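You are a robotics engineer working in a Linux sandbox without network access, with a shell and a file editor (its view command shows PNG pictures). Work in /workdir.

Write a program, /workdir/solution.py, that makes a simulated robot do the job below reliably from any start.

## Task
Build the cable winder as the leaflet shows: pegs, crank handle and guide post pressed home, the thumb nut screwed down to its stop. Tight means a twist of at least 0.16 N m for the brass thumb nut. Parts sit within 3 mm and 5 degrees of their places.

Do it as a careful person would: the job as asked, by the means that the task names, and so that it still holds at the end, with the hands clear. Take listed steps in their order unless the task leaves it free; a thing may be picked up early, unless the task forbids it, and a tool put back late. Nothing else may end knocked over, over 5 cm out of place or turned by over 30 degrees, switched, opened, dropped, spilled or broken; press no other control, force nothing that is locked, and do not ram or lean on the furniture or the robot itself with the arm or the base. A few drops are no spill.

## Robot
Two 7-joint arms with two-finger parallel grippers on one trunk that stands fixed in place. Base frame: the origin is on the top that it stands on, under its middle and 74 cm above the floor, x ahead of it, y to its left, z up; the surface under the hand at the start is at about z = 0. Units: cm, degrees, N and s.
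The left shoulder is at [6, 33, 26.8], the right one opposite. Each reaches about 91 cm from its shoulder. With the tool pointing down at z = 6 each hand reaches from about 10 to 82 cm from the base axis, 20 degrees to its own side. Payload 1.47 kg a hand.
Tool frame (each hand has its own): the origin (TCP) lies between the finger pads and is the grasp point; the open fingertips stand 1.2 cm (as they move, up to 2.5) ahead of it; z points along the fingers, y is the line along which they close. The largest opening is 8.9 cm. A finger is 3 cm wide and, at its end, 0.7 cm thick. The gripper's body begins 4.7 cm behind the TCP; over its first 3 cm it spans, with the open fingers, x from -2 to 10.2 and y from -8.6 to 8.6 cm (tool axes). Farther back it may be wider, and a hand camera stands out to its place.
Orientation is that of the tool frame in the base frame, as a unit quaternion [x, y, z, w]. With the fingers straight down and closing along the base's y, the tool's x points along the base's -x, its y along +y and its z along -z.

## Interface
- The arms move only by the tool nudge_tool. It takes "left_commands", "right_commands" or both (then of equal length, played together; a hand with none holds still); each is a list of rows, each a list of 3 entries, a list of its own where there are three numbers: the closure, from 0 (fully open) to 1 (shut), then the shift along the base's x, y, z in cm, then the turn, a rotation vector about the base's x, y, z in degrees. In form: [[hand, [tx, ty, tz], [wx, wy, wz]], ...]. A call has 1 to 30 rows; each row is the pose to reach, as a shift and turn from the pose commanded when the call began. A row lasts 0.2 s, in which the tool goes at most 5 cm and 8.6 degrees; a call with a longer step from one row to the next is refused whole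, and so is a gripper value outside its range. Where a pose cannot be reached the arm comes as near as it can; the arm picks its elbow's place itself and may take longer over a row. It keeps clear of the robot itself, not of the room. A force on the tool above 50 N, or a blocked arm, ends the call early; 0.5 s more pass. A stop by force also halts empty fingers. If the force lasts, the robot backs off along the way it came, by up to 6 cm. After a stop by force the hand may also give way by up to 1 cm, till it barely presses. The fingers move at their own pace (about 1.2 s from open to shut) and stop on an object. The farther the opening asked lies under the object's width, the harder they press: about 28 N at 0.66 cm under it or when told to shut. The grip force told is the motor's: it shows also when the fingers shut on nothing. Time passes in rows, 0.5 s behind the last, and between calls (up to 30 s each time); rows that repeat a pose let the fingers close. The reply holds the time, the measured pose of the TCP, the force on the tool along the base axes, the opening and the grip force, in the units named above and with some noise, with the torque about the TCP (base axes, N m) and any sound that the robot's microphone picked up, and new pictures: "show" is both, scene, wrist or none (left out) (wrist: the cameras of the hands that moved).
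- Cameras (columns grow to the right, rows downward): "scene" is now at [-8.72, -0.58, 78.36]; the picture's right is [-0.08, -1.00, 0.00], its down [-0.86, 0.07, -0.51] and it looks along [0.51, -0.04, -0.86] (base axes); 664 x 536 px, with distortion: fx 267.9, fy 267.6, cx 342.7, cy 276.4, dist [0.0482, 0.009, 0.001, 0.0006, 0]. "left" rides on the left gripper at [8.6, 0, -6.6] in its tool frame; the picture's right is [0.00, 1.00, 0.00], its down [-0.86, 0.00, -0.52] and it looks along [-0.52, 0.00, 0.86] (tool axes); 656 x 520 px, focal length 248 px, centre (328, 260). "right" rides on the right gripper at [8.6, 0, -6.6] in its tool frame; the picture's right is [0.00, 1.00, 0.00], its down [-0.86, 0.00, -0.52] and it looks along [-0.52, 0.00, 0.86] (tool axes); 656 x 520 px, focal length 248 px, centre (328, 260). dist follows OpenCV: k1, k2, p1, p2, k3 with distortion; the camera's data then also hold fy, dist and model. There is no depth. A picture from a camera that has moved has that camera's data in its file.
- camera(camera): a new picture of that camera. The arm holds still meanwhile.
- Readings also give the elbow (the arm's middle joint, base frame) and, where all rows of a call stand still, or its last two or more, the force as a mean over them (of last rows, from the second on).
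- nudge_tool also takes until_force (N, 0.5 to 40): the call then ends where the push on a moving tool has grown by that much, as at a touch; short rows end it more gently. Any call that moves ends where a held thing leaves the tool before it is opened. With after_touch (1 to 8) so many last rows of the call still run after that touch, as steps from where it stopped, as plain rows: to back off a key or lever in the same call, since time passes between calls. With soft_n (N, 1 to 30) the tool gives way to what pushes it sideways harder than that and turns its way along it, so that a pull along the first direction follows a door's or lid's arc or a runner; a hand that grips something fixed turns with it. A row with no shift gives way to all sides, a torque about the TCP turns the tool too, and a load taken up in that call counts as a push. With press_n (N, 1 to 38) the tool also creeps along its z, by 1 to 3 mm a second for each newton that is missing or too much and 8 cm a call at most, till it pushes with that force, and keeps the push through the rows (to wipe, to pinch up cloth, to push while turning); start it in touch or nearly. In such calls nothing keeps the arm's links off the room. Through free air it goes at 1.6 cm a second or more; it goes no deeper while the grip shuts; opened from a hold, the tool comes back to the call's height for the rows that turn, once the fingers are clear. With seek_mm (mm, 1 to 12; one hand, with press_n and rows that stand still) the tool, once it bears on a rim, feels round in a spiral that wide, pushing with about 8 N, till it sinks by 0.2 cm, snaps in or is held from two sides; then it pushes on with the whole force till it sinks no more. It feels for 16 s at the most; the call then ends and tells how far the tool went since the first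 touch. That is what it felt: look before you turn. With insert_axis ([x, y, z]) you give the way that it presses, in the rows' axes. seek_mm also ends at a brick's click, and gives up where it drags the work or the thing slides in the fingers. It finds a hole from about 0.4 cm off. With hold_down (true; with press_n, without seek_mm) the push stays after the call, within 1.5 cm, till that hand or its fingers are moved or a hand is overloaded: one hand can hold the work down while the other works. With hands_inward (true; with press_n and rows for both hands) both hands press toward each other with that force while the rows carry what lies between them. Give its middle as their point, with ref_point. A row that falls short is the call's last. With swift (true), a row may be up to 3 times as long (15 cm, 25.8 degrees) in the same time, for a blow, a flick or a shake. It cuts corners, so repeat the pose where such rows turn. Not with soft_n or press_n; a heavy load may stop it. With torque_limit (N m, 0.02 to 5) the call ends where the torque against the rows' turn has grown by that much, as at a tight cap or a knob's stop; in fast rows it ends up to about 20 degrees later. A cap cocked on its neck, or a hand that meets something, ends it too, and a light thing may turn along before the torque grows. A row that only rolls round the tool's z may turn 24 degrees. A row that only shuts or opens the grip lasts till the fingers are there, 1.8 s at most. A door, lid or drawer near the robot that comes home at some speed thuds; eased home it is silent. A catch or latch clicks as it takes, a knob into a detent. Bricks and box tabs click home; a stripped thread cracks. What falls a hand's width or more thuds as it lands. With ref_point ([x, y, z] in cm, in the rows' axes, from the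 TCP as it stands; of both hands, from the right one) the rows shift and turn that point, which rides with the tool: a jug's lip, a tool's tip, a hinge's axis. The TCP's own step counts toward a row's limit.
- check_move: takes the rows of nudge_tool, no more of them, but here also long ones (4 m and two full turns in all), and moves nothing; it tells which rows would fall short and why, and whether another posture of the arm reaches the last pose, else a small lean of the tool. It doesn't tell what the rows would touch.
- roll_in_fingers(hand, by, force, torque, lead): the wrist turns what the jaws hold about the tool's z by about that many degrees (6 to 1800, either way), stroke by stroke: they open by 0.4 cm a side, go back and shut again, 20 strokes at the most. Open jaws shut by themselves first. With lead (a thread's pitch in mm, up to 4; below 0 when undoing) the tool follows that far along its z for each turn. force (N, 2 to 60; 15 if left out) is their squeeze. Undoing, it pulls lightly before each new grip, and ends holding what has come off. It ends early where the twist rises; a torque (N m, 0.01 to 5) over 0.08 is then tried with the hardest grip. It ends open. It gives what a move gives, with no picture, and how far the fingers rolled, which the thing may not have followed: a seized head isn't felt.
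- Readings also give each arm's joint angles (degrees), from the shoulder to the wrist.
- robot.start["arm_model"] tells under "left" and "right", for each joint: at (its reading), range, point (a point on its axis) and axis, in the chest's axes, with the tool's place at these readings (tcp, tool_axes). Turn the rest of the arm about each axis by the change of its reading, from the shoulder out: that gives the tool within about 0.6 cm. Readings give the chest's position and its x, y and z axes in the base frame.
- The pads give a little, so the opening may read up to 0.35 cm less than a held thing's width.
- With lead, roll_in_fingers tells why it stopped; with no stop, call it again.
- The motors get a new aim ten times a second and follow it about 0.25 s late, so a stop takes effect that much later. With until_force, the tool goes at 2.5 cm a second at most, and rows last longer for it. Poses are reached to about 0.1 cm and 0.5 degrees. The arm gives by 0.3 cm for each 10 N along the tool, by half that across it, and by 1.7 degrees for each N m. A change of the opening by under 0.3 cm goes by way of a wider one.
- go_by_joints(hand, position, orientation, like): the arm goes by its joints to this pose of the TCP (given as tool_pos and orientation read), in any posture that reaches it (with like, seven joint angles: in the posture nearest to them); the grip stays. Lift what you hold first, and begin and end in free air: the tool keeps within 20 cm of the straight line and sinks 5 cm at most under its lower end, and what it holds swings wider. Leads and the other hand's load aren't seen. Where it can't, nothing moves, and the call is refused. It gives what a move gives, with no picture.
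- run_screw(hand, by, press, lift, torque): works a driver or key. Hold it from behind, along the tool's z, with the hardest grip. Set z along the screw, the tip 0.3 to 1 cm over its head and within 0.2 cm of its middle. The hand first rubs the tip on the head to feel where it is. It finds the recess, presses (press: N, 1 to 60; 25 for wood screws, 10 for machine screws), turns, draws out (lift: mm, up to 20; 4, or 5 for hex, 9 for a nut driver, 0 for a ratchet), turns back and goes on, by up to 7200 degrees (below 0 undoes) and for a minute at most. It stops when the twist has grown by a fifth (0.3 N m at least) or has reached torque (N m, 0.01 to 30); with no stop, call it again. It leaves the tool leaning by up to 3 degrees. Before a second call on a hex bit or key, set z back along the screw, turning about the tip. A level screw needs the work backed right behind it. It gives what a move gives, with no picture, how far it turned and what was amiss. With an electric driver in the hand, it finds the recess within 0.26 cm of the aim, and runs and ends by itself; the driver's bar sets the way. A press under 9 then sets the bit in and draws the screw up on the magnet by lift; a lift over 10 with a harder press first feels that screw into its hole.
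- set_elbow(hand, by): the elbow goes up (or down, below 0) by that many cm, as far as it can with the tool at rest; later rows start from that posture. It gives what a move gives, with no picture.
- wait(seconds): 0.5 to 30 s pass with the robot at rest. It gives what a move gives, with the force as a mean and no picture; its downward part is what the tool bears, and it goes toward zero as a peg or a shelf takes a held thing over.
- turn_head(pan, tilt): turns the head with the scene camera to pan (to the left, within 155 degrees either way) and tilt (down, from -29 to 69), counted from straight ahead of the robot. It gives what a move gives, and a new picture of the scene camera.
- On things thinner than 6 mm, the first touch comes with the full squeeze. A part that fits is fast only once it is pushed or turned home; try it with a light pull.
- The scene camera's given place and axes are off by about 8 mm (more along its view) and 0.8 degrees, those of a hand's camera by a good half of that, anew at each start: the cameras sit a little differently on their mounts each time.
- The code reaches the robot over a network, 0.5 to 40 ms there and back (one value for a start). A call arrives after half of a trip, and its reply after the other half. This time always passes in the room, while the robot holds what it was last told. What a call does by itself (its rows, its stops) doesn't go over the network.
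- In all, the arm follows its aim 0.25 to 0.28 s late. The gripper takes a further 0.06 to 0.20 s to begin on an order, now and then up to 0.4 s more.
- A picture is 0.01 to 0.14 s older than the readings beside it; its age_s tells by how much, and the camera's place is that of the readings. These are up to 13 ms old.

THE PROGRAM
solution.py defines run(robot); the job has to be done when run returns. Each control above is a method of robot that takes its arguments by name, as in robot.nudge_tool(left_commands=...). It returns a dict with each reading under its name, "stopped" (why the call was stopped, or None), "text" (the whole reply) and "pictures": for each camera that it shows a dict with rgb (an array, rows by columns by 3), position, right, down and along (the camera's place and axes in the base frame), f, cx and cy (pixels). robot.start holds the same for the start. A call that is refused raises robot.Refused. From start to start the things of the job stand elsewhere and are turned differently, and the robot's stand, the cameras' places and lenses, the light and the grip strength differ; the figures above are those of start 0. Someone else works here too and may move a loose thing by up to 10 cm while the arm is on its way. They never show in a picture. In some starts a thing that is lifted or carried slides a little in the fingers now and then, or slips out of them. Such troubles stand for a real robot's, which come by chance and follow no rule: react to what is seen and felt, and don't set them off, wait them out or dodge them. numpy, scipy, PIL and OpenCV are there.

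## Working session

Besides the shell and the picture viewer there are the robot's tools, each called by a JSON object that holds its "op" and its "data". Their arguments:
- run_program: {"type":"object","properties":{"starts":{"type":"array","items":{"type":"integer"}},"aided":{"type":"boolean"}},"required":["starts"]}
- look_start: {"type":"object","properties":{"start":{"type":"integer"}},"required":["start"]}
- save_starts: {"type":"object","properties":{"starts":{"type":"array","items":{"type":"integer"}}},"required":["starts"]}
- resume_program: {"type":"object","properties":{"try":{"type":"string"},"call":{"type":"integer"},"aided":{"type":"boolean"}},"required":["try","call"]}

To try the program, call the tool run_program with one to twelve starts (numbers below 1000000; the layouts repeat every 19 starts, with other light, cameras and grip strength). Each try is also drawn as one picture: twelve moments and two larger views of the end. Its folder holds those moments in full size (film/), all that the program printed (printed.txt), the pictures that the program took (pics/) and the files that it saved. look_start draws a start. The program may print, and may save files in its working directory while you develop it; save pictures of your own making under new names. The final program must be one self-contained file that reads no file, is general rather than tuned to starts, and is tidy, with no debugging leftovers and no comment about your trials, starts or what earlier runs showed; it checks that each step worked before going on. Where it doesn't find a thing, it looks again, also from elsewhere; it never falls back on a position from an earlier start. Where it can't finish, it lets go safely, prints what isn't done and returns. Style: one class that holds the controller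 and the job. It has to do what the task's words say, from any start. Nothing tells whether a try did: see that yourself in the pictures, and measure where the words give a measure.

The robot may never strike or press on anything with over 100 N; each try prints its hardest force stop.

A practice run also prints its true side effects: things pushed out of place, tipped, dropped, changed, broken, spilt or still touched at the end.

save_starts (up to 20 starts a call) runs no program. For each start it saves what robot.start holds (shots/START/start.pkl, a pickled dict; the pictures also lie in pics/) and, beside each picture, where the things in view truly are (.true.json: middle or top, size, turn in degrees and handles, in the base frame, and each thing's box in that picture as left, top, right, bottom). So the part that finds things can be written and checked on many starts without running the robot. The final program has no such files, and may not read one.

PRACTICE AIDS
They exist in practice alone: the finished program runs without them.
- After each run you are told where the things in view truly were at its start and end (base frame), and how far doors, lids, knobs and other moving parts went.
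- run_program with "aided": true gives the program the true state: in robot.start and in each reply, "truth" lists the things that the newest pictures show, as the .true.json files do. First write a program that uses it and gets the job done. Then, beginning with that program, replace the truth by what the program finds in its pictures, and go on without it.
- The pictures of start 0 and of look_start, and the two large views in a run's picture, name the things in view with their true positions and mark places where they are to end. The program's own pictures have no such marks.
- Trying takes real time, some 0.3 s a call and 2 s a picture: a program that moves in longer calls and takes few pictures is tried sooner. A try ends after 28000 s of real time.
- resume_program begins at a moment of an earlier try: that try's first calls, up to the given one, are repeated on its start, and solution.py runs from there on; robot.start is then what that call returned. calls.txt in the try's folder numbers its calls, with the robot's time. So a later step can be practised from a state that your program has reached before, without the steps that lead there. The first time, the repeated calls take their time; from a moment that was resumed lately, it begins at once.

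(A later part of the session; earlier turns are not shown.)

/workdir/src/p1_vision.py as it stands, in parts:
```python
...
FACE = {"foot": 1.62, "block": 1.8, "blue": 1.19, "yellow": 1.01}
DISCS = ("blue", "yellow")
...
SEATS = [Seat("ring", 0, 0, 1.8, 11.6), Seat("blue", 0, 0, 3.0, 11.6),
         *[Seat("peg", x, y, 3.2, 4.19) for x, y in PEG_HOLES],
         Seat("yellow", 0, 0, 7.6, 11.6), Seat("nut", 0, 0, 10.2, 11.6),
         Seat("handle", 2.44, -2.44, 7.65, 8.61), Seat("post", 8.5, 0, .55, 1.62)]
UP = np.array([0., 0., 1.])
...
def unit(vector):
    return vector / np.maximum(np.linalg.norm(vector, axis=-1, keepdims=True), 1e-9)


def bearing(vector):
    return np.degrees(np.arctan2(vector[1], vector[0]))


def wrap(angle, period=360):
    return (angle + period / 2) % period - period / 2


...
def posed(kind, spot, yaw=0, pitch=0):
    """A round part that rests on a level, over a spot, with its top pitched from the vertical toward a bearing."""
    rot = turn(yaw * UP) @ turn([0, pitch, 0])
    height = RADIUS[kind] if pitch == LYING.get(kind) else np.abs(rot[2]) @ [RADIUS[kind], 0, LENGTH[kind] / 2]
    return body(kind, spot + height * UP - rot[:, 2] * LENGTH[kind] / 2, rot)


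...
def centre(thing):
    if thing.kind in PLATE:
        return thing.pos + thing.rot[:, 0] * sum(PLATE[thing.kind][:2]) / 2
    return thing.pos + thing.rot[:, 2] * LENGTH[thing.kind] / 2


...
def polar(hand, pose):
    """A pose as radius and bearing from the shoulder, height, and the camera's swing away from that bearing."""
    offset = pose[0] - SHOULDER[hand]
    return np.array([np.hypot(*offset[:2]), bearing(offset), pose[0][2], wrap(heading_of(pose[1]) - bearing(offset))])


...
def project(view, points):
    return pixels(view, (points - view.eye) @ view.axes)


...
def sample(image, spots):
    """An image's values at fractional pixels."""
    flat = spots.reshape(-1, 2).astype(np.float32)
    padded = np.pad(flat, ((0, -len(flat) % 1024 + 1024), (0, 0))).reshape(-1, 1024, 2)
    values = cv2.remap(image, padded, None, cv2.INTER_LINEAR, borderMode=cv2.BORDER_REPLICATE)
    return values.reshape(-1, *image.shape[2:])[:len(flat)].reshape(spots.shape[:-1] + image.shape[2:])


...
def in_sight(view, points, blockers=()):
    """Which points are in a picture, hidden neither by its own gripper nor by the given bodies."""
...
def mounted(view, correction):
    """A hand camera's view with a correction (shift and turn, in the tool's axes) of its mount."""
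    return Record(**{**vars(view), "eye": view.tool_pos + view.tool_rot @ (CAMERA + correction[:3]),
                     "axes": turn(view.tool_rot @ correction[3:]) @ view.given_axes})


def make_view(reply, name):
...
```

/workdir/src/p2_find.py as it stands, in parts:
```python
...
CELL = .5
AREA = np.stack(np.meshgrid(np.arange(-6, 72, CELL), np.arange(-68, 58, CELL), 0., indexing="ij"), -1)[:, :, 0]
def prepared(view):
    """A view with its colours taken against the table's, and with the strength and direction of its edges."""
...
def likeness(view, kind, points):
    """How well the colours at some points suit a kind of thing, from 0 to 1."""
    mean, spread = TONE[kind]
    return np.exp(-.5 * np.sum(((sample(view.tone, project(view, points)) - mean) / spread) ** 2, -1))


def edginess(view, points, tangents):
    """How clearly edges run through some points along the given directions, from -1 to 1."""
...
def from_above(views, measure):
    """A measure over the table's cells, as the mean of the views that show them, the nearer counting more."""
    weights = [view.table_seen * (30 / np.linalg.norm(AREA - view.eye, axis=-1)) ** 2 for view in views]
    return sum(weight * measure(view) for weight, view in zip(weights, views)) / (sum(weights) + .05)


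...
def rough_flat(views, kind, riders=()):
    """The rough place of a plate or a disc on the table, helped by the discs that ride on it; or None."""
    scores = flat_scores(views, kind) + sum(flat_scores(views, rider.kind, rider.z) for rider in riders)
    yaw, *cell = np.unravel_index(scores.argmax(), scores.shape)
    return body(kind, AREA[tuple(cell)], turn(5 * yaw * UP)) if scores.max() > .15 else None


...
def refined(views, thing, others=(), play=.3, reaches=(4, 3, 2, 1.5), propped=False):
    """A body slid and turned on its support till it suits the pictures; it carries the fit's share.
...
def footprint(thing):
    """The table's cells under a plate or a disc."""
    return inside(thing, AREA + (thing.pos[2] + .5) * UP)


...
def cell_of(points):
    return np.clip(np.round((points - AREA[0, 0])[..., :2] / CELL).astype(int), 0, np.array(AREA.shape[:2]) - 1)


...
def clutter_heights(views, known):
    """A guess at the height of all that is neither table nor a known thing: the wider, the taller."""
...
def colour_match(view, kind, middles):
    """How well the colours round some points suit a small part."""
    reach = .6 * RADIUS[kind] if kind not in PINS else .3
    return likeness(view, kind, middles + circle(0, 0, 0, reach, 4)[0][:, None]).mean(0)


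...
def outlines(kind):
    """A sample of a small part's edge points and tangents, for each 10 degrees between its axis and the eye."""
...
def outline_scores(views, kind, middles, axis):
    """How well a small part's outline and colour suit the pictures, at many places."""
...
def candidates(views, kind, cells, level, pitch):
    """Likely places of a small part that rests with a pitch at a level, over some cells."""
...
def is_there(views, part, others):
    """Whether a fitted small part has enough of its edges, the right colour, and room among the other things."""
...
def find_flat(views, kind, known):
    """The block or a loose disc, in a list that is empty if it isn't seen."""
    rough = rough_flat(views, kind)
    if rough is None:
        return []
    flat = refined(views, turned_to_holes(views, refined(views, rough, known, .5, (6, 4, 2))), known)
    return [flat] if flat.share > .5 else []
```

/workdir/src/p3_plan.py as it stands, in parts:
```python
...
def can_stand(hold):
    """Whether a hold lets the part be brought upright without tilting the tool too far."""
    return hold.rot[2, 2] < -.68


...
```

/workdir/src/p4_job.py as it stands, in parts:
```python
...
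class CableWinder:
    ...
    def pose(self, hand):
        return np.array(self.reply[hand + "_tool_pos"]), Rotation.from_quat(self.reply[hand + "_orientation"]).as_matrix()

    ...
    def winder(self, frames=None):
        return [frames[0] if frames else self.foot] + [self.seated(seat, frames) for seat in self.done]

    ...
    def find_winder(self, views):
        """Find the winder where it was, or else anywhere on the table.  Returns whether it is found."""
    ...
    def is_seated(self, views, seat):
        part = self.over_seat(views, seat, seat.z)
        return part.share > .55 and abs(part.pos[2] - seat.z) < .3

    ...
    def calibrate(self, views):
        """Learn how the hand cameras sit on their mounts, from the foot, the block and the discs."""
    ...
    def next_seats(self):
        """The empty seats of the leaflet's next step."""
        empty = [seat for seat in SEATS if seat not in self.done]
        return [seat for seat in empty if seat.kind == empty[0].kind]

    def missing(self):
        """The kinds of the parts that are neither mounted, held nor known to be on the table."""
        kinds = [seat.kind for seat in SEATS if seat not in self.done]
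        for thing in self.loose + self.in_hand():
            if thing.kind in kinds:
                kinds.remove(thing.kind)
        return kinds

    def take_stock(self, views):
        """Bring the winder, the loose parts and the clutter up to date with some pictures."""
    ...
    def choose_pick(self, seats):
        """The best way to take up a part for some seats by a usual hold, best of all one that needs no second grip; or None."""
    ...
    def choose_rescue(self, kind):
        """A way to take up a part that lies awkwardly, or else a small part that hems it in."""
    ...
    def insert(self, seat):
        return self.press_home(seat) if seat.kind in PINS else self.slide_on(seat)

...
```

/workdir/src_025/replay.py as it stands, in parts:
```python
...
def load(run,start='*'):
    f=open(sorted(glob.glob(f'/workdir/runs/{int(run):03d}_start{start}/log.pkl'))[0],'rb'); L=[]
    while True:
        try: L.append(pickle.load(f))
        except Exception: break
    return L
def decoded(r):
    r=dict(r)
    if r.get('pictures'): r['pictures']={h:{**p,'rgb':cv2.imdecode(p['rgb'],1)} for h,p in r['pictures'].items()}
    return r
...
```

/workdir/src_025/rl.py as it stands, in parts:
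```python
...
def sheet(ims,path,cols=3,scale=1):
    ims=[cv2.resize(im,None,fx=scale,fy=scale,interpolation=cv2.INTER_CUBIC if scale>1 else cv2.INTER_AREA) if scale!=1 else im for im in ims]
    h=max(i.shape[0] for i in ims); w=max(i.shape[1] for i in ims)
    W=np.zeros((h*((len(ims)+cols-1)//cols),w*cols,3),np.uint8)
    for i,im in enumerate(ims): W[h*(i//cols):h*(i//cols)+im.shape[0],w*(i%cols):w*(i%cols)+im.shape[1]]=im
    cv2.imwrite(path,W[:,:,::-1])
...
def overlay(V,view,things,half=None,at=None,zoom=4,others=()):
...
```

```bash
cd /workdir && cat > src/surv.py <<'EOF'
"""offline: the surveys of a try, run through the present sources"""
import sys,re,glob,time,pickle,os; sys.path.insert(0,'/workdir/src')
import p4_job as M
from p4_job import *
from replay import load,decoded
np.set_printoptions(precision=2,suppress=True,linewidth=200)
class R:
    Refused=KeyError; start={}
class J(CableWinder):
    def can_reach(s,h,p,hold=None): return True
def surveys(run,start):
    """[(mounted count, [[calls of round 1],[round 2]..])]"""
    out=[]; n=0; cur=None
    for line in open(glob.glob(f'/workdir/runs/{int(run):03d}_start{start}/printed.txt')[0]):
        if 'is mounted' in line: n+=1
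        if line.startswith('SURVEY'): cur=[[]]; out.append((n,cur))
        elif re.match('[A-Z]',line): cur=None
        elif cur is not None:
            if 'show=wrist' in line: cur[-1].append(int(line.split()[0]))
            if '* take_stock' in line: cur.append([])
    return [(n,[r for r in c if r]) for n,c in out]
def views_of(j,L,calls):
    V=[]
    for c in calls:
        r=decoded(L[c][2]); h=list(r['pictures'])[0]; V.append(prepared(mounted(make_view(r,h),j.correction[h])))
    j.reply=r
    return V
def truth(L,calls):
    T=[]
    for c in calls:
        for t in L[c][2].get('truth') or []:
            if not any(u['name']==t['name'] and np.linalg.norm(np.array(u['centre'])-t['centre'])<.5 for u in T): T.append(t)
    return T
def at_survey(run,start,k,L=None):
    """the job as it stood at the beginning of survey k (winder found), and the rounds' calls"""
    L=L or load(run,start); S=surveys(run,start); j=J(R); j.reply=decoded(L[0][2])
    path=f'/workdir/v/cal_{run}_{start}.pkl'
    if os.path.exists(path): j.correction,j.foot=pickle.load(open(path,'rb')); j.spool=j.foot
    else:
        j.foot=j.spool=rough_flat([prepared(make_view(j.reply,'scene'))],'foot')
        V=j.calibrate(views_of(j,L,S[0][1][0])); j.find_winder(V); pickle.dump((j.correction,j.foot),open(path,'wb'))
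    n,rounds=S[k]; j.started=k>0
    V=views_of(j,L,rounds[0])
    j.done=SEATS[:n] if not 2<n<6 else SEATS[:2]
    j.find_winder(V)
    if 2<n<6: j.done=j.done+[s for s in j.next_seats() if j.is_seated(V,s)]
    return j,L,rounds
def show(t): return '%s%s ax%s %.2f'%(t.kind,centre(t).round(1),t.rot[:,2].round(2),getattr(t,'share',0))
def tilt(w): return np.degrees(np.arcsin(w.pose[1][2,0]))
def way_text(w): return 'None' if w is None else '%s %s tilt %.0f swing %.0f cost %.1f spare %s width %.1f stand %s'%(w.hand,show(w.place),tilt(w),polar(w.hand,w.pose)[3],w.cost,w.hold.spare,w.hold.width,can_stand(w.hold))
EOF
cat > t28.py <<'EOF'
import sys; sys.path.insert(0,'/workdir/src')
from surv import *
run=25
for arg in sys.argv[1:]:
    start,k=map(int,arg.split(':'))
    j,L,rounds=at_survey(run,start,k); V=[]
    print('== start',start,'survey',k,'done',len(j.done),'foot',j.foot.pos,bearing(j.foot.rot[:,0]).round(1))
    print('  truth',[(t['name'][:12],t['centre'],t['tilt']) for t in truth(L,sum(rounds,[])) if t['tilt']>3 and t['centre'][2]<4 and t['centre'][2]>0])
    for calls in rounds:
        V+=views_of(j,L,calls); t0=time.time(); j.take_stock(V)
        print('  missing',j.missing(),'%.0fs'%(time.time()-t0),'; '.join(show(t) for t in j.loose if t.kind==j.next_seats()[0].kind))
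        if not j.missing(): break
    pickle.dump((j.foot,j.spool,j.done,j.loose,j.clutter,{a:b for a,b in j.reply.items() if a!='pictures'}),open(f'v/st_{run}_{start}_{k}.pkl','wb'))
    seats=j.next_seats(); t0=time.time()
    w=j.choose_pick(seats); print('  pick',way_text(w),'%.1fs'%(time.time()-t0))
    if w is None:
        t0=time.time()
        try: print('  rescue',way_text(j.choose_rescue(seats[0].kind)),'%.1fs'%(time.time()-t0))
        except RuntimeError as e: print('  rescue',e,'%.1fs'%(time.time()-t0))
EOF
for s in 38 39 41 42 46 47; do python3 -c "
import sys; sys.path.insert(0,'src')
from surv import *
print($s,[(n,len(r)) for n,r in surveys(25,$s)])"; done
```

```text
38 [(0, 1), (3, 2), (5, 2), (5, 2), (5, 2), (5, 2), (5, 2), (5, 2), (5, 2), (5, 2), (5, 2), (5, 2), (5, 2)]
39 [(0, 1), (1, 1), (2, 1), (4, 1), (5, 1), (7, 1), (9, 2), (9, 2), (9, 2), (9, 2), (9, 2), (9, 2), (9, 2), (9, 2), (9, 2), (9, 2), (9, 2)]
41 [(0, 1), (0, 1), (0, 1), (0, 1), (0, 1), (0, 1), (0, 1), (0, 1), (0, 1), (0, 1), (0, 1), (0, 1)]
42 [(0, 1), (0, 1), (3, 2), (5, 2), (5, 2), (5, 1), (7, 1)]
46 [(0, 1), (1, 1), (3, 1), (7, 2), (7, 2), (7, 2), (7, 2), (7, 2), (7, 2), (7, 1), (7, 1), (7, 1), (7, 2), (7, 2)]
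47 [(0, 1), (0, 1), (3, 2), (5, 1), (5, 1), (5, 1), (5, 1), (5, 1), (5, 1), (5, 1), (5, 1), (5, 1), (5, 1), (5, 1)]
```

```bash
cd /workdir && export OMP_NUM_THREADS=1 OPENBLAS_NUM_THREADS=1 && (timeout 550 python3 t28.py 39:6 46:3 41:1 > v/a.txt 2>&1 &  timeout 550 python3 t28.py 38:1 47:2 47:3 42:2 > v/b.txt 2>&1; wait); cat v/a.txt v/b.txt
```

```text
== start 39 survey 6 done 9 foot [22.83  0.59  0.  ] -97.3
  truth [('black guide ', [27.5, -8.8, 2.1], 59), ('purple cell', [43.9, 41.5, 3.5], 4), ('purple cell', [47.7, 41.5, 3.5], 4)]
  missing [] 28s post[27.5 -8.8  2.1] ax[-0.83  0.19  0.52] 0.84
  pick None 0.0s
  rescue right post[27.5 -8.8  2.1] ax[-0.83  0.19  0.52] 0.84 tilt -0 swing 122 cost 2.1 spare True width 1.8 stand False 0.8s
== start 46 survey 3 done 7 foot [24.02  4.23  0.  ] -83.3
Traceback (most recent call last):
  File "/workdir/t28.py", line 8, in <module>
    print('  truth',[(t['name'][:12],t['centre'],t['tilt']) for t in truth(L,sum(rounds,[])) if t['tilt']>3 and t['centre'][2]<4 and t['centre'][2]>0])
                                                                                                ~^^^^^^^^
KeyError: 'tilt'
```

```bash
cd /workdir && sed -i "s/t\['tilt'\]>3/t.get('tilt',0)>5/" t28.py && export OMP_NUM_THREADS=1 OPENBLAS_NUM_THREADS=1 && (timeout 560 python3 -u t28.py 46:3 41:1 47:2 47:3 > v/a.txt 2>&1 &  timeout 560 python3 -u t28.py 38:1 42:2 > v/b.txt 2>&1; wait); cat v/a.txt v/b.txt
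```

```text
== start 46 survey 3 done 7 foot [24.02  4.23  0.  ] -83.3
  truth [('brass thumb ', [33.5, -9.0, 1.4], 90)]
  missing [] 9s nut[33.4 -9.   1.5] ax[-1.    0.04  0.  ] 0.75
  pick right nut[33.4 -9.   1.5] ax[-1.    0.04  0.  ] 0.75 tilt 55 swing -46 cost 8.5 spare False width 2.9 stand True 0.3s
== start 41 survey 1 done 0 foot [25.86  1.34  0.  ] 176.2
  truth [('black guide ', [29.7, -25.8, 0.9], 86)]
  missing [] 18s ring[33.4  0.5  0.6] ax[0. 0. 1.] 0.89
  pick None 2.2s
  rescue left ring[33.4  0.5  0.6] ax[0. 0. 1.] 0.89 tilt 0 swing -86 cost 7.8 spare True width 2.8 stand True 2.2s
== start 47 survey 2 done 3 foot [13.22  5.01  0.  ] -97.5
  truth [('winding peg', [19.8, 3.8, 0.7], 90)]
  missing ['peg'] 103s peg[ 48.7 -13.5   2.6] ax[-0.  0.  1.] 0.81; peg[ 11.2 -16.7   2.6] ax[-0.  0.  1.] 0.76
  missing ['peg'] 206s peg[ 48.7 -13.5   2.6] ax[-0.  0.  1.] 0.78; peg[ 11.2 -16.7   2.6] ax[-0.  0.  1.] 0.76
  pick left peg[ 11.2 -16.7   2.6] ax[-0.  0.  1.] 0.76 tilt 0 swing -6 cost 0.0 spare False width 1.4 stand True 4.6s
== start 47 survey 3 done 5 foot [13.23  5.03  0.  ] -97.6
  truth [('winding peg', [19.8, 3.8, 0.7], 90)]
  missing [] 27s peg[19.9  3.7  0.7] ax[-0.18 -0.98 -0.  ] 0.64
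  pick None 0.5s
  rescue right peg[19.9  3.7  0.7] ax[-0.18 -0.98 -0.  ] 0.64 tilt -0 swing -78 cost 2.7 spare True width 5.3 stand False 0.8s
== start 38 survey 1 done 3 foot [33.59 -2.17  0.  ] -105.1
  truth [('winding peg', [30.7, -15.1, 0.7], 90)]
  missing ['peg'] 106s peg[ 19.6 -30.3   2.6] ax[ 0. -0.  1.] 0.73; peg[ 39.  -16.6   2.6] ax[-0.  0.  1.] 0.72
  missing ['peg'] 198s peg[ 19.6 -30.3   2.6] ax[ 0. -0.  1.] 0.77; peg[ 39.1 -16.6   2.6] ax[-0.  0.  1.] 0.71
  pick right peg[ 39.1 -16.6   2.6] ax[-0.  0.  1.] 0.71 tilt -0 swing 19 cost 0.0 spare False width 1.4 stand True 3.6s
== start 42 survey 2 done 3 foot [25.57  3.46  0.  ] -99.8
  truth [('winding peg', [38.1, -4.3, 0.7], 90)]
  missing ['peg'] 107s peg[13.1 -8.9  2.6] ax[0. 0. 1.] 0.74; peg[ 23.2 -36.9   2.6] ax[-0.  0.  1.] 0.74
```

```bash
cd /workdir && cat > t29.py <<'EOF'
import sys; sys.path.insert(0,'/workdir/src')
from surv import *
import rl
run=25; ims=[]
for arg in sys.argv[1:]:
    start,k=map(int,arg.split(':'))
    j,L,rounds=at_survey(run,start,k); V=[]
    T=[t for t in truth(L,sum(rounds,[])) if 'winding' in t['name'] and t['tilt']>50][0]
    print('== start',start,'survey',k,T)
    for calls in rounds:
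        V+=views_of(j,L,calls)
        known=j.winder()+sum([find_flat(V,kind,j.winder()) for kind in ('block','yellow')],[])
        fits=[refined(V,posed('peg',[*T['centre'][:2],0],yaw,90),known) for yaw in range(0,360,15)]
        best=max(fits,key=lambda p:p.share); print('  seeded',show(best),best.count,is_there(V,best,known))
        print('   per view',[('%.2f/%d'%(p.share,p.count)) for p in (refined([v],best,known,.01,(1.5,)) for v in V)])
        print('   outline',outline_scores(V,'peg',centre(best)[None],best.rot[:,2]))
        t0=time.time()
        covered=np.any([footprint(f) for f in known if f.kind in FACE],0)
        C=list(candidates(V,'peg',(clutter_heights(V,known)<7)&~covered,0,90)); print('   cands %.0fs'%(time.time()-t0),[(centre(c)[:2].round(1).tolist(),round(bearing(c.rot[:,2])),round(float(outline_scores(V,'peg',centre(c)[None],c.rot[:,2])[0]),2)) for c in C[::2]])
    near=sorted(V,key=lambda v:np.linalg.norm(v.eye-centre(best))+100*(not in_sight(v,centre(best)[None])[0]))
    ims+=[rl.overlay(M,v,[best],half=40,others=known) for v in near[:4]]
rl.sheet(ims,'v/lying_pegs.png',4,.7)
EOF
export OMP_NUM_THREADS=1 OPENBLAS_NUM_THREADS=1; timeout 570 python3 -u t29.py 47:2 38:1 42:2
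```

```text
== start 47 survey 2 {'name': 'winding peg', 'centre': [19.8, 3.8, 0.7], 'size': [1.4, 1.4, 5.3], 'yaw': -9.0, 'tilt': 90, 'foot_top_z': [-0.2, 1.6]}
  seeded peg[19.9  3.7  0.7] ax[-0.15 -0.99  0.  ] 0.65 569 True
   per view ['0.65/101', '0.63/112', '0.72/101', '0.00/0', '0.57/111', '0.74/104', '0.60/40', '0.00/0']
   outline [0.25]
   cands 14s [([34.9, 34.9], -90, 0.18), ([20.1, 3.6], -90, 0.25), ([25.1, -10.9], 30, 0.25), ([7.9, -6.4], 0, 0.17), ([59.9, 31.6], 165, 0.16), ([3.1, -28.6], 30, 0.25), ([65.6, -38.1], 150, 0.15), ([22.4, 31.1], -90, 0.13), ([57.4, -50.1], 105, 0.15), ([67.1, -39.1], 150, 0.15), ([2.9, -5.4], 0, 0.14), ([22.4, 33.4], -90, 0.13), ([7.9, 37.9], -15, 0.17), ([55.1, -31.1], 150, 0.18)]
  seeded peg[19.9  3.7  0.7] ax[-0.16 -0.99  0.  ] 0.66 1202 True
   per view ['0.68/101', '0.65/112', '0.70/101', '0.00/0', '0.60/111', '0.69/104', '0.62/40', '0.00/0', '0.72/111', '0.00/0', '0.71/110', '0.81/112', '0.57/101', '0.00/0', '0.60/100', '0.59/101']
   outline [0.27]
   cands 25s [([20.1, 3.6], 75, 0.28), ([7.1, 38.1], 165, 0.21), ([35.1, 34.6], -90, 0.17), ([55.4, -31.1], 165, 0.19), ([3.1, -5.1], 15, 0.17), ([3.1, -28.4], 30, 0.28), ([59.6, 31.6], 180, 0.17), ([1.1, -30.6], 60, 0.17), ([25.4, -10.9], 30, 0.21), ([6.9, -28.4], 0, 0.24), ([70.4, 11.6], 180, 0.14), ([8.4, -6.4], 0, 0.16), ([6.9, 27.6], 15, 0.27), ([12.1, -6.6], -15, 0.14)]
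== start 38 survey 1 {'name': 'winding peg', 'centre': [30.7, -15.1, 0.7], 'size': [1.4, 1.4, 5.3], 'yaw': -51.0, 'tilt': 90, 'foot_top_z': [-0.3, 1.7]}
  seeded peg[ 30.8 -15.2   0.7] ax[ 0.79  0.61 -0.  ] 0.59 516 False
   per view ['0.60/102', '0.48/101', '0.74/94', '0.00/0', '0.44/43', '0.63/84', '0.51/53', '0.55/40']
   outline [0.19]
   cands 11s [([56.6, 16.4], -165, 0.21), ([35.1, 36.9], -90, 0.19), ([11.4, -35.1], 90, 0.24), ([56.6, -27.4], 165, 0.16), ([35.1, 34.9], -90, 0.18), ([24.9, 27.1], -15, 0.18), ([16.9, -4.4], 30, 0.22), ([2.9, -28.9], 30, 0.21), ([0.4, -29.4], -135, 0.18), ([25.6, -23.1], -90, 0.14), ([28.4, 12.6], -90, 0.18), ([2.9, -5.6], 0, 0.14), ([15.9, -7.6], -75, 0.14), ([52.6, 1.4], 90, 0.16)]
  seeded peg[ 30.8 -15.2   0.7] ax[ 0.79  0.61 -0.  ] 0.61 1025 True
   per view ['0.59/102', '0.55/101', '0.75/93', '0.00/0', '0.41/43', '0.65/84', '0.51/53', '0.57/40', '0.81/104', '0.55/101', '0.61/110', '0.80/94', '0.00/0', '0.00/0', '0.00/0', '0.58/101']
   outline [0.28]
   cands 26s [([30.9, -15.4], 45, 0.24), ([35.1, 34.9], -90, 0.19), ([2.9, -28.6], 30, 0.24), ([0.6, -29.9], -150, 0.19), ([60.4, 31.6], 180, 0.2), ([28.9, 2.6], 75, 0.16), ([54.1, 15.4], -165, 0.18), ([16.9, -4.1], 30, 0.23), ([3.1, -5.4], 15, 0.17), ([10.9, -34.9], 75, 0.26), ([15.6, -7.6], -75, 0.15), ([7.1, -38.1], 15, 0.17), ([54.9, -57.6], 120, 0.15), ([50.1, -52.4], 120, 0.16)]
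== start 42 survey 2 {'name': 'winding peg', 'centre': [38.1, -4.3, 0.7], 'size': [1.4, 1.4, 5.3], 'yaw': -38.0, 'tilt': 90, 'foot_top_z': [-0.2, 1.6]}
  seeded peg[38.2 -4.3  0.7] ax[0.6 0.8 0. ] 0.63 665 True
   per view ['0.58/58', '0.55/62', '0.60/112', '0.58/109', '0.67/103', '0.78/94', '0.55/100', '0.73/26']
   outline [0.22]
   cands 13s [([66.1, -23.1], 165, 0.19), ([58.1, 23.1], -165, 0.17), ([3.1, -28.6], 30, 0.25), ([1.1, -30.6], 60, 0.18), ([14.9, -7.9], 30, 0.2), ([53.9, -42.4], 135, 0.15), ([57.9, -47.6], 120, 0.16), ([25.6, -15.1], 90, 0.18), ([18.6, -2.1], 75, 0.14), ([54.9, -41.1], 0, 0.13), ([70.6, 20.6], 30, 0.14), ([49.4, 12.6], 75, 0.15), ([12.4, -60.1], -135, 0.12), ([38.4, -4.4], 60, 0.21)]
  seeded peg[38.2 -4.3  0.7] ax[0.61 0.79 0.  ] 0.62 1427 True
   per view ['0.56/59', '0.59/62', '0.60/112', '0.58/110', '0.61/103', '0.88/94', '0.57/99', '0.77/26', '0.60/101', '0.46/102', '0.41/29', '0.61/101', '0.56/112', '0.77/94', '0.65/112', '0.69/111']
   outline [0.29]
   cands 27s [([3.1, -28.4], 30, 0.28), ([38.4, -4.4], -120, 0.26), ([18.6, -2.1], 75, 0.15), ([3.1, -4.9], 30, 0.16), ([55.4, -44.4], 120, 0.18), ([59.6, 37.1], 180, 0.17), ([54.1, -42.4], 135, 0.16), ([54.6, -20.9], 150, 0.19), ([11.9, -14.9], 30, 0.15), ([57.9, -47.4], 120, 0.18), ([6.9, -28.4], 0, 0.24), ([56.4, 22.4], -165, 0.16), ([6.9, 27.9], 15, 0.27), ([61.1, 36.6], 180, 0.16)]
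```

View /workdir/v/lying_pegs.png

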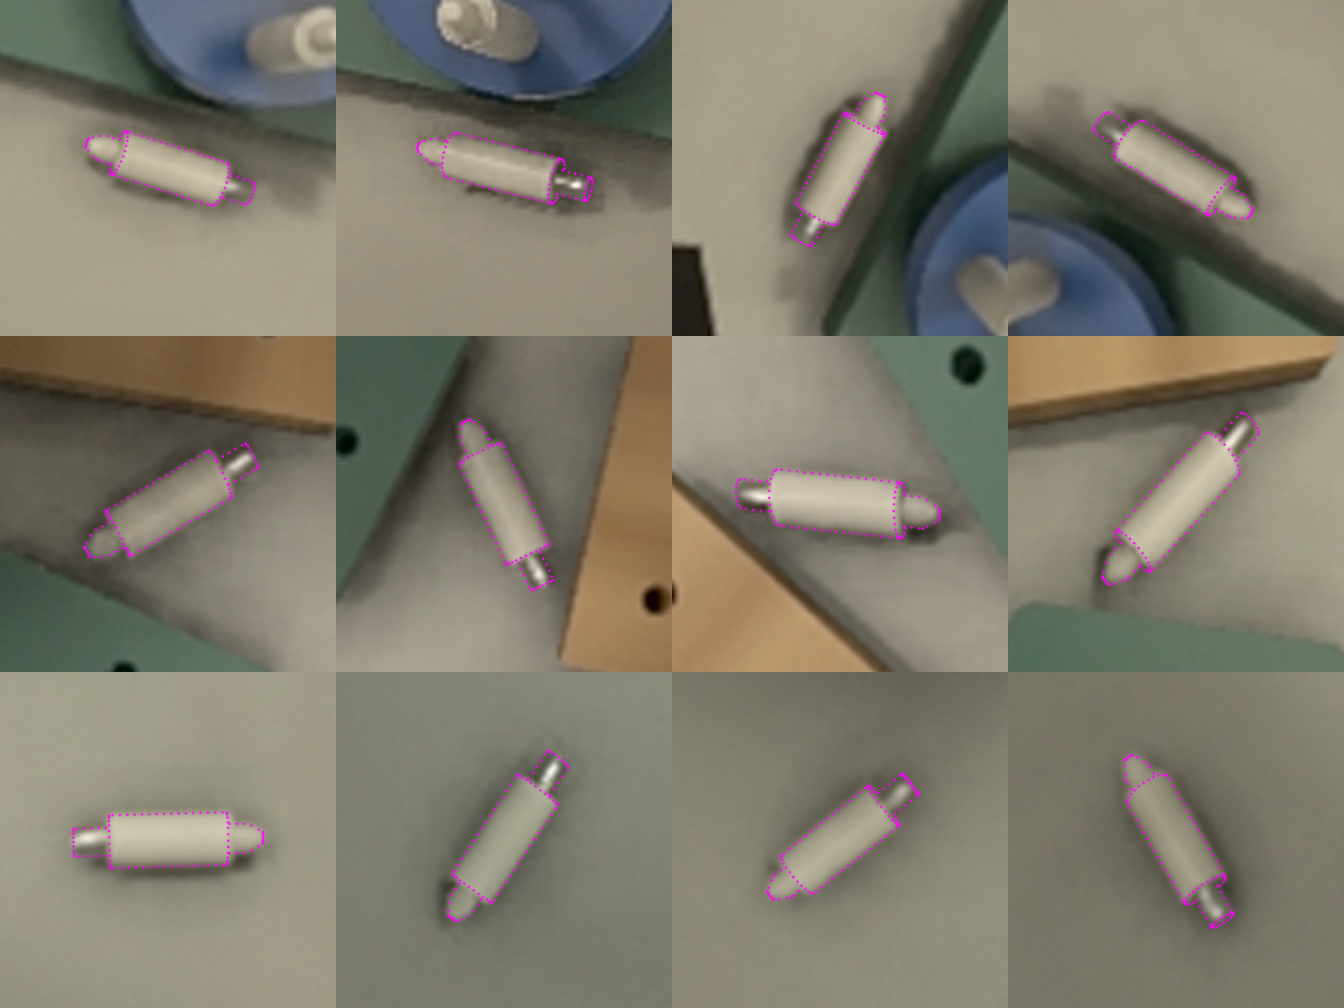

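```bash
cd /workdir && ls runs | tr '\n' ' '; cat > t30.py <<'EOF'
import sys; sys.path.insert(0,'/workdir/src')
from surv import *
cases=[]
for d in sorted(glob.glob('/workdir/runs/0*_start*')):
    run,start=map(int,re.findall(r'(\d+)_start(\d+)',d)[0])
    if run<15 or not os.path.exists(d+'/log.pkl'): continue
    L=load(run,start); seen=[]
    for k,(n,rounds) in enumerate(surveys(run,start)):
        for t in truth(L,sum(rounds[:1],[])):
            if any(w in t['name'] for w in ('winding','crank','guide','thumb','ring')) and 20<t.get('tilt',0)<160 and t['centre'][2]<5 and not any(np.linalg.norm(np.array(t['centre'])-s)<1 for s in seen):
                seen.append(np.array(t['centre'])); cases.append((run,start,k,t)); print(run,start,k,n,len(rounds),t['name'],t['centre'],t['tilt'])
pickle.dump(cases,open('v/lying_cases.pkl','wb'))
EOF
timeout 570 python3 -u t30.py
```

```text
002_start0 003_start0 004_start0 005_start0 006_start0 007_start0 008_start0 009_start0 010_start0 011_start0 012_start17 012_start5 013_start0 013_start1 013_start2 013_start3 013_start4 013_start6 013_start7 013_start8 013_start9 014_start10 014_start11 014_start12 014_start13 014_start14 014_start15 014_start16 014_start18 015_start0 016_start0 017_start0 018_start17 018_start2 018_start3 018_start5 019_start0 019_start1 019_start10 019_start11 019_start12 019_start17 019_start4 019_start5 019_start6 019_start7 019_start8 019_start9 020_start5 021_start13 021_start14 021_start15 021_start16 021_start17 021_start18 021_start21 021_start22 021_start24 021_start34 021_start36 021_start5 022_start16 023_start16 024_start16 024_start21 024_start24 024_start34 024_start35 024_start5 025_start38 025_start39 025_start41 025_start42 025_start44 025_start45 025_start46 025_start47 19 17 0 0 1 winding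 peg [33.1, -9.9, 0.7] 90
19 5 1 9 1 black guide post [30.0, -11.9, 0.9] 86
19 5 2 9 1 black guide post [31.8, -11.6, 0.9] 86
21 15 0 0 1 winding peg [27.7, -29.8, 0.7] 90
21 16 1 3 1 winding peg [41.6, -21.1, 0.7] 90
21 17 0 0 1 winding peg [33.1, -9.9, 0.7] 90
21 22 0 0 1 black guide post [29.7, -25.8, 0.9] 86
21 24 2 9 1 black guide post [32.9, -16.7, 0.9] 86
21 24 3 9 2 black guide post [33.9, -9.3, 0.9] 86
21 34 0 0 1 winding peg [27.7, -29.8, 0.7] 90
21 36 0 0 1 winding peg [33.1, -9.9, 0.7] 90
21 36 1 4 1 winding peg [30.0, -24.2, 2.5] 90
24 21 2 4 1 winding peg [45.3, 5.8, 0.7] 90
24 21 3 5 1 winding peg [24.9, 4.7, 0.7] 90
24 34 0 0 1 winding peg [27.7, -29.8, 0.7] 90
25 38 1 3 2 winding peg [30.7, -15.1, 0.7] 90
25 39 2 2 1 winding peg [45.8, -8.4, 0.7] 90
25 39 4 5 1 winding peg [46.6, -3.8, 0.7] 90
25 39 6 9 2 black guide post [27.5, -8.8, 2.1] 59
25 41 0 0 1 black guide post [29.7, -25.8, 0.9] 86
25 42 2 3 2 winding peg [38.1, -4.3, 0.7] 90
25 44 1 0 1 winding peg [40.0, -1.6, 0.7] 90
25 45 3 4 1 winding peg [33.8, -28.1, 0.7] 90
25 46 2 3 1 winding peg [37.5, -10.1, 0.7] 90
25 46 3 7 2 brass thumb nut [33.5, -9.0, 1.4] 90
25 47 2 3 2 winding peg [19.8, 3.8, 0.7] 90
```

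```bash
cd /workdir && cat > t31.py <<'EOF'
import sys; sys.path.insert(0,'/workdir/src')
from surv import *
cases=[c for c in pickle.load(open('v/lying_cases.pkl','rb')) if 'winding' in c[3]['name'] and c[3]['centre'][2]<1]
for run,start,k,T in cases[int(sys.argv[1])::2]:
    j,L,rounds=at_survey(run,start,k); V=views_of(j,L,rounds[0])
    known=j.winder()+sum([find_flat(V,kind,j.winder()) for kind in ['block']+[d for d in DISCS if d in j.missing()]],[])
    fits=[refined(V,posed('peg',[*T['centre'][:2],0],T['yaw']+90+a,90),known) for a in (0,180)]
    best=max(fits,key=lambda p:p.share)
    covered=np.any([footprint(f) for f in known if f.kind in FACE],0); cells=(clutter_heights(V,known)<7)&~covered
    pickle.dump((j.correction,known,best,cells,rounds[0]),open(f'v/lp_{run}_{start}_{k}.pkl','wb'))
    C=[refined(V,c,known) for c in candidates(V,'peg',cells,0,90)]
    near=[np.linalg.norm(centre(c)-centre(best))<1.2 for c in C]
    print(run,start,k,'seeded',['%.2f'%f.share for f in fits],'true cands',[(i//2,'%.2f'%c.share) for i,(c,n) in enumerate(zip(C,near)) if n],'false',[('%.2f'%c.share,c.count,centre(c)[:2].round().tolist()) for c in sorted([c for c,n in zip(C,near) if not n],key=lambda c:-c.share)[:3]])
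EOF
export OMP_NUM_THREADS=1 OPENBLAS_NUM_THREADS=1; (timeout 570 python3 -u t31.py 0 > v/a.txt 2>&1 &  timeout 570 python3 -u t31.py 1 > v/b.txt 2>&1; wait); cat v/a.txt v/b.txt
```

```text
19 17 0 seeded ['0.70', '0.67'] true cands [(1, '0.67'), (1, '0.69')] false [('0.43', np.int64(445), [3.0, -29.0]), ('0.42', np.int64(201), [57.0, 29.0]), ('0.41', np.int64(490), [2.0, -29.0])]
21 16 1 seeded ['0.70', '0.64'] true cands [(0, '0.68'), (0, '0.63')] false [('0.47', np.int64(421), [3.0, -29.0]), ('0.41', np.int64(460), [3.0, -29.0]), ('0.41', np.int64(289), [49.0, 42.0])]
21 34 0 seeded ['0.71', '0.63'] true cands [(0, '0.65'), (0, '0.72')] false [('0.37', np.int64(300), [49.0, 41.0]), ('0.34', np.int64(329), [49.0, 41.0]), ('0.32', np.int64(365), [29.0, 38.0])]
24 21 2 seeded ['0.57', '0.66'] true cands [(9, '0.65'), (9, '0.56')] false [('0.38', np.int64(221), [54.0, 39.0]), ('0.37', np.int64(154), [61.0, 36.0]), ('0.36', np.int64(172), [61.0, 37.0])]
24 34 0 seeded ['0.73', '0.66'] true cands [(0, '0.73'), (0, '0.66')] false [('0.49', np.int64(397), [3.0, -29.0]), ('0.45', np.int64(426), [3.0, -29.0]), ('0.36', np.int64(296), [49.0, 41.0])]
25 39 2 seeded ['0.57', '0.64'] true cands [(0, '0.65'), (0, '0.58')] false [('0.42', np.int64(396), [3.0, -29.0]), ('0.41', np.int64(432), [3.0, -29.0]), ('0.41', np.int64(485), [55.0, 17.0])]
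25 42 2 seeded ['0.61', '0.55'] true cands [(13, '0.53'), (13, '0.54')] false [('0.44', np.int64(420), [3.0, -29.0]), ('0.43', np.int64(453), [3.0, -29.0]), ('0.41', np.int64(91), [12.0, -60.0])]
25 45 3 seeded ['0.59', '0.65'] true cands [(0, '0.58'), (0, '0.66')] false [('0.46', np.int64(98), [66.0, -43.0]), ('0.44', np.int64(280), [49.0, 41.0]), ('0.40', np.int64(98), [67.0, -44.0])]
25 47 2 seeded ['0.62', '0.65'] true cands [(1, '0.46'), (1, '0.44')] false [('0.59', np.int64(98), [67.0, -39.0]), ('0.52', np.int64(108), [67.0, -39.0]), ('0.46', np.int64(66), [57.0, -50.0])]
21 15 0 seeded ['0.70', '0.60'] true cands [(0, '0.71'), (0, '0.60')] false [('0.45', np.int64(366), [3.0, -29.0]), ('0.40', np.int64(398), [3.0, -29.0]), ('0.35', np.int64(72), [55.0, -49.0])]
21 17 0 seeded ['0.66', '0.66'] true cands [(0, '0.67'), (0, '0.67')] false [('0.44', np.int64(442), [3.0, -29.0]), ('0.44', np.int64(487), [3.0, -29.0]), ('0.40', np.int64(464), [3.0, 29.0])]
21 36 0 seeded ['0.65', '0.65'] true cands [(0, '0.64'), (0, '0.65')] false [('0.58', np.int64(81), [68.0, 33.0]), ('0.53', np.int64(93), [68.0, 33.0]), ('0.42', np.int64(603), [31.0, -12.0])]
24 21 3 seeded ['0.69', '0.63'] true cands [(4, '0.68'), (4, '0.65')] false [('0.40', np.int64(137), [62.0, 36.0]), ('0.37', np.int64(153), [62.0, 37.0]), ('0.34', np.int64(110), [66.0, 39.0])]
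25 38 1 seeded ['0.57', '0.54'] true cands [] false [('0.40', np.int64(476), [3.0, -29.0]), ('0.38', np.int64(518), [3.0, -29.0]), ('0.36', np.int64(329), [57.0, -27.0])]
25 39 4 seeded ['0.57', '0.61'] true cands [(0, '0.56'), (0, '0.61')] false [('0.42', np.int64(438), [3.0, -29.0]), ('0.39', np.int64(146), [57.0, -51.0]), ('0.39', np.int64(402), [3.0, -28.0])]
25 44 1 seeded ['0.69', '0.65'] true cands [(0, '0.69'), (0, '0.63')] false [('0.37', np.int64(448), [3.0, 28.0]), ('0.36', np.int64(498), [3.0, 28.0]), ('0.34', np.int64(369), [1.0, 31.0])]
25 46 2 seeded ['0.69', '0.62'] true cands [(1, '0.70'), (1, '0.61')] false [('0.43', np.int64(412), [3.0, -29.0]), ('0.42', np.int64(507), [48.0, 11.0]), ('0.40', np.int64(511), [48.0, 11.0])]
```

```bash
cd /workdir && cat > t32.py <<'EOF'
import sys; sys.path.insert(0,'/workdir/src')
from surv import *
cases=[c for c in pickle.load(open('v/lying_cases.pkl','rb')) if 'winding' in c[3]['name'] and c[3]['centre'][2]<1]
def bright(v,p): return sample(v.tone,project(v,p))[...,0]
def scores3(views,kind,middles,axis):
    total,weights=np.zeros((3,len(middles))),np.full(len(middles),.7)
    for view in views:
        seen=in_sight(view,middles); rays=view.eye-middles[seen]; side=unit(np.cross(axis,rays))
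        frames=np.stack([np.cross(side,axis),side,0*side+axis],1)
        outline=outlines(kind)[(np.degrees(np.arccos(unit(rays)@axis))//10).astype(int)]
        e=edginess(view,middles[seen,None]+outline[:,0]@frames,outline[:,1]@frames)
        weight=(30/np.linalg.norm(rays,axis=1))**2; col=np.sqrt(colour_match(view,kind,middles[seen]))
        line=middles[seen]+np.multiply.outer([-1.1,0,1.1],axis)[:,None]
        ridge=(bright(view,line)-np.maximum(bright(view,line+.75*side),bright(view,line-.75*side))).mean(0)
        total[0,seen]+=weight*np.maximum(e.mean(1),0)*col
        total[1,seen]+=weight*np.maximum(e.mean(1),0)*col*np.clip(ridge/.1,0,1)
        total[2,seen]+=weight*col*np.clip(ridge/.3,-1,1)
        weights[seen]+=weight
    return total/weights
for run,start,k,T in cases[int(sys.argv[1])::2]:
    j=J(R); j.correction,known,true,cells,calls=pickle.load(open(f'v/lp_{run}_{start}_{k}.pkl','rb')); V=views_of(j,load(run,start),calls)
    kind='peg'; middles=AREA+centre(posed(kind,0*UP,0,90))
    promise=cells*from_above(V,lambda view:likeness(view,kind,middles)*sample(view.busy,project(view,middles)))
    c=tuple(cell_of(centre(true))); prank=int((promise>promise[c[0]-1:c[0]+2,c[1]-1:c[1]+2].max()).sum())
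    cells=promise>np.sort(promise,None)[-1500]
    cells=cv2.resize(cv2.dilate(np.uint8(cells),None),None,fx=2,fy=2,interpolation=cv2.INTER_NEAREST)>0
    middles=middles[0,0]+(np.argwhere(cells)-.5)@np.eye(2,3)*CELL/2
    yaws=range(0,180,10); S=np.array([scores3(V,kind,middles,posed(kind,UP,y,90).rot[:,2]) for y in yaws]); out=[]
    for scores in S.transpose(1,0,2):
        best=np.zeros(cells.shape); best[cells]=scores.max(0)
        peaks=((best==cv2.dilate(best,np.ones((5,5))))*(best-cv2.GaussianBlur(best,(0,0),4)))[cells]
        order=np.argsort(-peaks)[:60]; d=np.linalg.norm(middles[order]-centre(true),axis=1)
        if (d<1.2).any():
            r=int(np.argmax(d<1.2)); i=order[r]; other=peaks[order[d>3][0]]
            out.append('rank %2d peak %.2f/%.2f d %.1f yaw %3.0f'%(r,peaks[i],other,d[r],wrap(yaws[scores[:,i].argmax()]-bearing(true.rot[:,2]),180)))
        else: out.append('none')
    print(run,start,k,'promise rank',prank,' | '.join(out))
EOF
export OMP_NUM_THREADS=1 OPENBLAS_NUM_THREADS=1; (timeout 570 python3 -u t32.py 0 > v/a.txt 2>&1 &  timeout 570 python3 -u t32.py 1 > v/b.txt 2>&1; wait); cat v/a.txt v/b.txt
```

```text
19 17 0 promise rank 15 rank  1 peak 0.13/0.14 d 0.1 yaw  -1 | rank  0 peak 0.17/0.15 d 0.2 yaw  -1 | rank  4 peak 0.51/0.55 d 1.0 yaw  -1
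21 16 1 promise rank 53 rank  1 peak 0.14/0.15 d 0.2 yaw   6 | rank  0 peak 0.20/0.15 d 0.2 yaw   6 | rank  0 peak 0.59/0.53 d 0.9 yaw  -4
21 34 0 promise rank 44 rank  0 peak 0.18/0.12 d 0.2 yaw  -0 | rank  0 peak 0.24/0.15 d 0.2 yaw  -0 | rank  3 peak 0.55/0.56 d 0.9 yaw  -0
24 21 2 promise rank 14 rank  3 peak 0.13/0.15 d 0.2 yaw  -1 | rank  0 peak 0.20/0.16 d 0.2 yaw  -1 | rank  0 peak 0.65/0.58 d 0.9 yaw  -1
24 34 0 promise rank 31 rank  0 peak 0.18/0.12 d 0.1 yaw  -0 | rank  0 peak 0.23/0.15 d 0.1 yaw  -0 | rank  0 peak 0.57/0.55 d 0.9 yaw  -0
25 39 2 promise rank 34 rank  0 peak 0.23/0.13 d 0.0 yaw   0 | rank  0 peak 0.28/0.16 d 0.0 yaw   0 | rank  0 peak 0.65/0.58 d 0.4 yaw   0
25 42 2 promise rank 190 rank  3 peak 0.12/0.14 d 0.2 yaw  -2 | rank  3 peak 0.14/0.17 d 0.2 yaw  -2 | rank  1 peak 0.59/0.61 d 0.8 yaw  -2
25 45 3 promise rank 36 rank  0 peak 0.18/0.13 d 0.2 yaw  -1 | rank  0 peak 0.23/0.17 d 0.2 yaw  -1 | rank  0 peak 0.60/0.58 d 0.5 yaw  -1
25 47 2 promise rank 29 rank  0 peak 0.16/0.14 d 0.1 yaw  -1 | rank  0 peak 0.22/0.17 d 0.1 yaw  -1 | rank  0 peak 0.62/0.60 d 1.2 yaw  -1
21 15 0 promise rank 33 rank  0 peak 0.15/0.12 d 0.2 yaw  -0 | rank  0 peak 0.21/0.14 d 0.2 yaw  -0 | rank  6 peak 0.52/0.59 d 0.3 yaw  -0
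21 17 0 promise rank 10 rank  0 peak 0.12/0.12 d 0.1 yaw  -1 | rank  0 peak 0.17/0.16 d 0.2 yaw  -1 | none
21 36 0 promise rank 69 rank  0 peak 0.14/0.14 d 0.0 yaw  -1 | rank  0 peak 0.20/0.16 d 0.0 yaw  -1 | rank  3 peak 0.53/0.54 d 0.3 yaw  -1
24 21 3 promise rank 11 rank  4 peak 0.13/0.15 d 0.2 yaw -10 | rank  0 peak 0.19/0.17 d 0.3 yaw  -0 | rank  4 peak 0.51/0.59 d 0.8 yaw  -0
25 38 1 promise rank 68 rank 31 peak 0.09/0.14 d 0.2 yaw   2 | rank  4 peak 0.14/0.19 d 0.2 yaw   2 | rank  3 peak 0.57/0.59 d 0.4 yaw   2
25 39 4 promise rank 46 rank  0 peak 0.16/0.15 d 0.1 yaw  -3 | rank  0 peak 0.23/0.18 d 0.1 yaw  -3 | rank  0 peak 0.61/0.61 d 0.6 yaw  -3
25 44 1 promise rank 322 rank  0 peak 0.17/0.15 d 0.1 yaw   2 | rank  0 peak 0.23/0.15 d 0.1 yaw   2 | rank  9 peak 0.48/0.58 d 0.3 yaw   2
25 46 2 promise rank 7 rank  0 peak 0.14/0.14 d 0.1 yaw   3 | rank  0 peak 0.23/0.16 d 0.1 yaw   3 | rank  3 peak 0.56/0.57 d 0.7 yaw  -7
```

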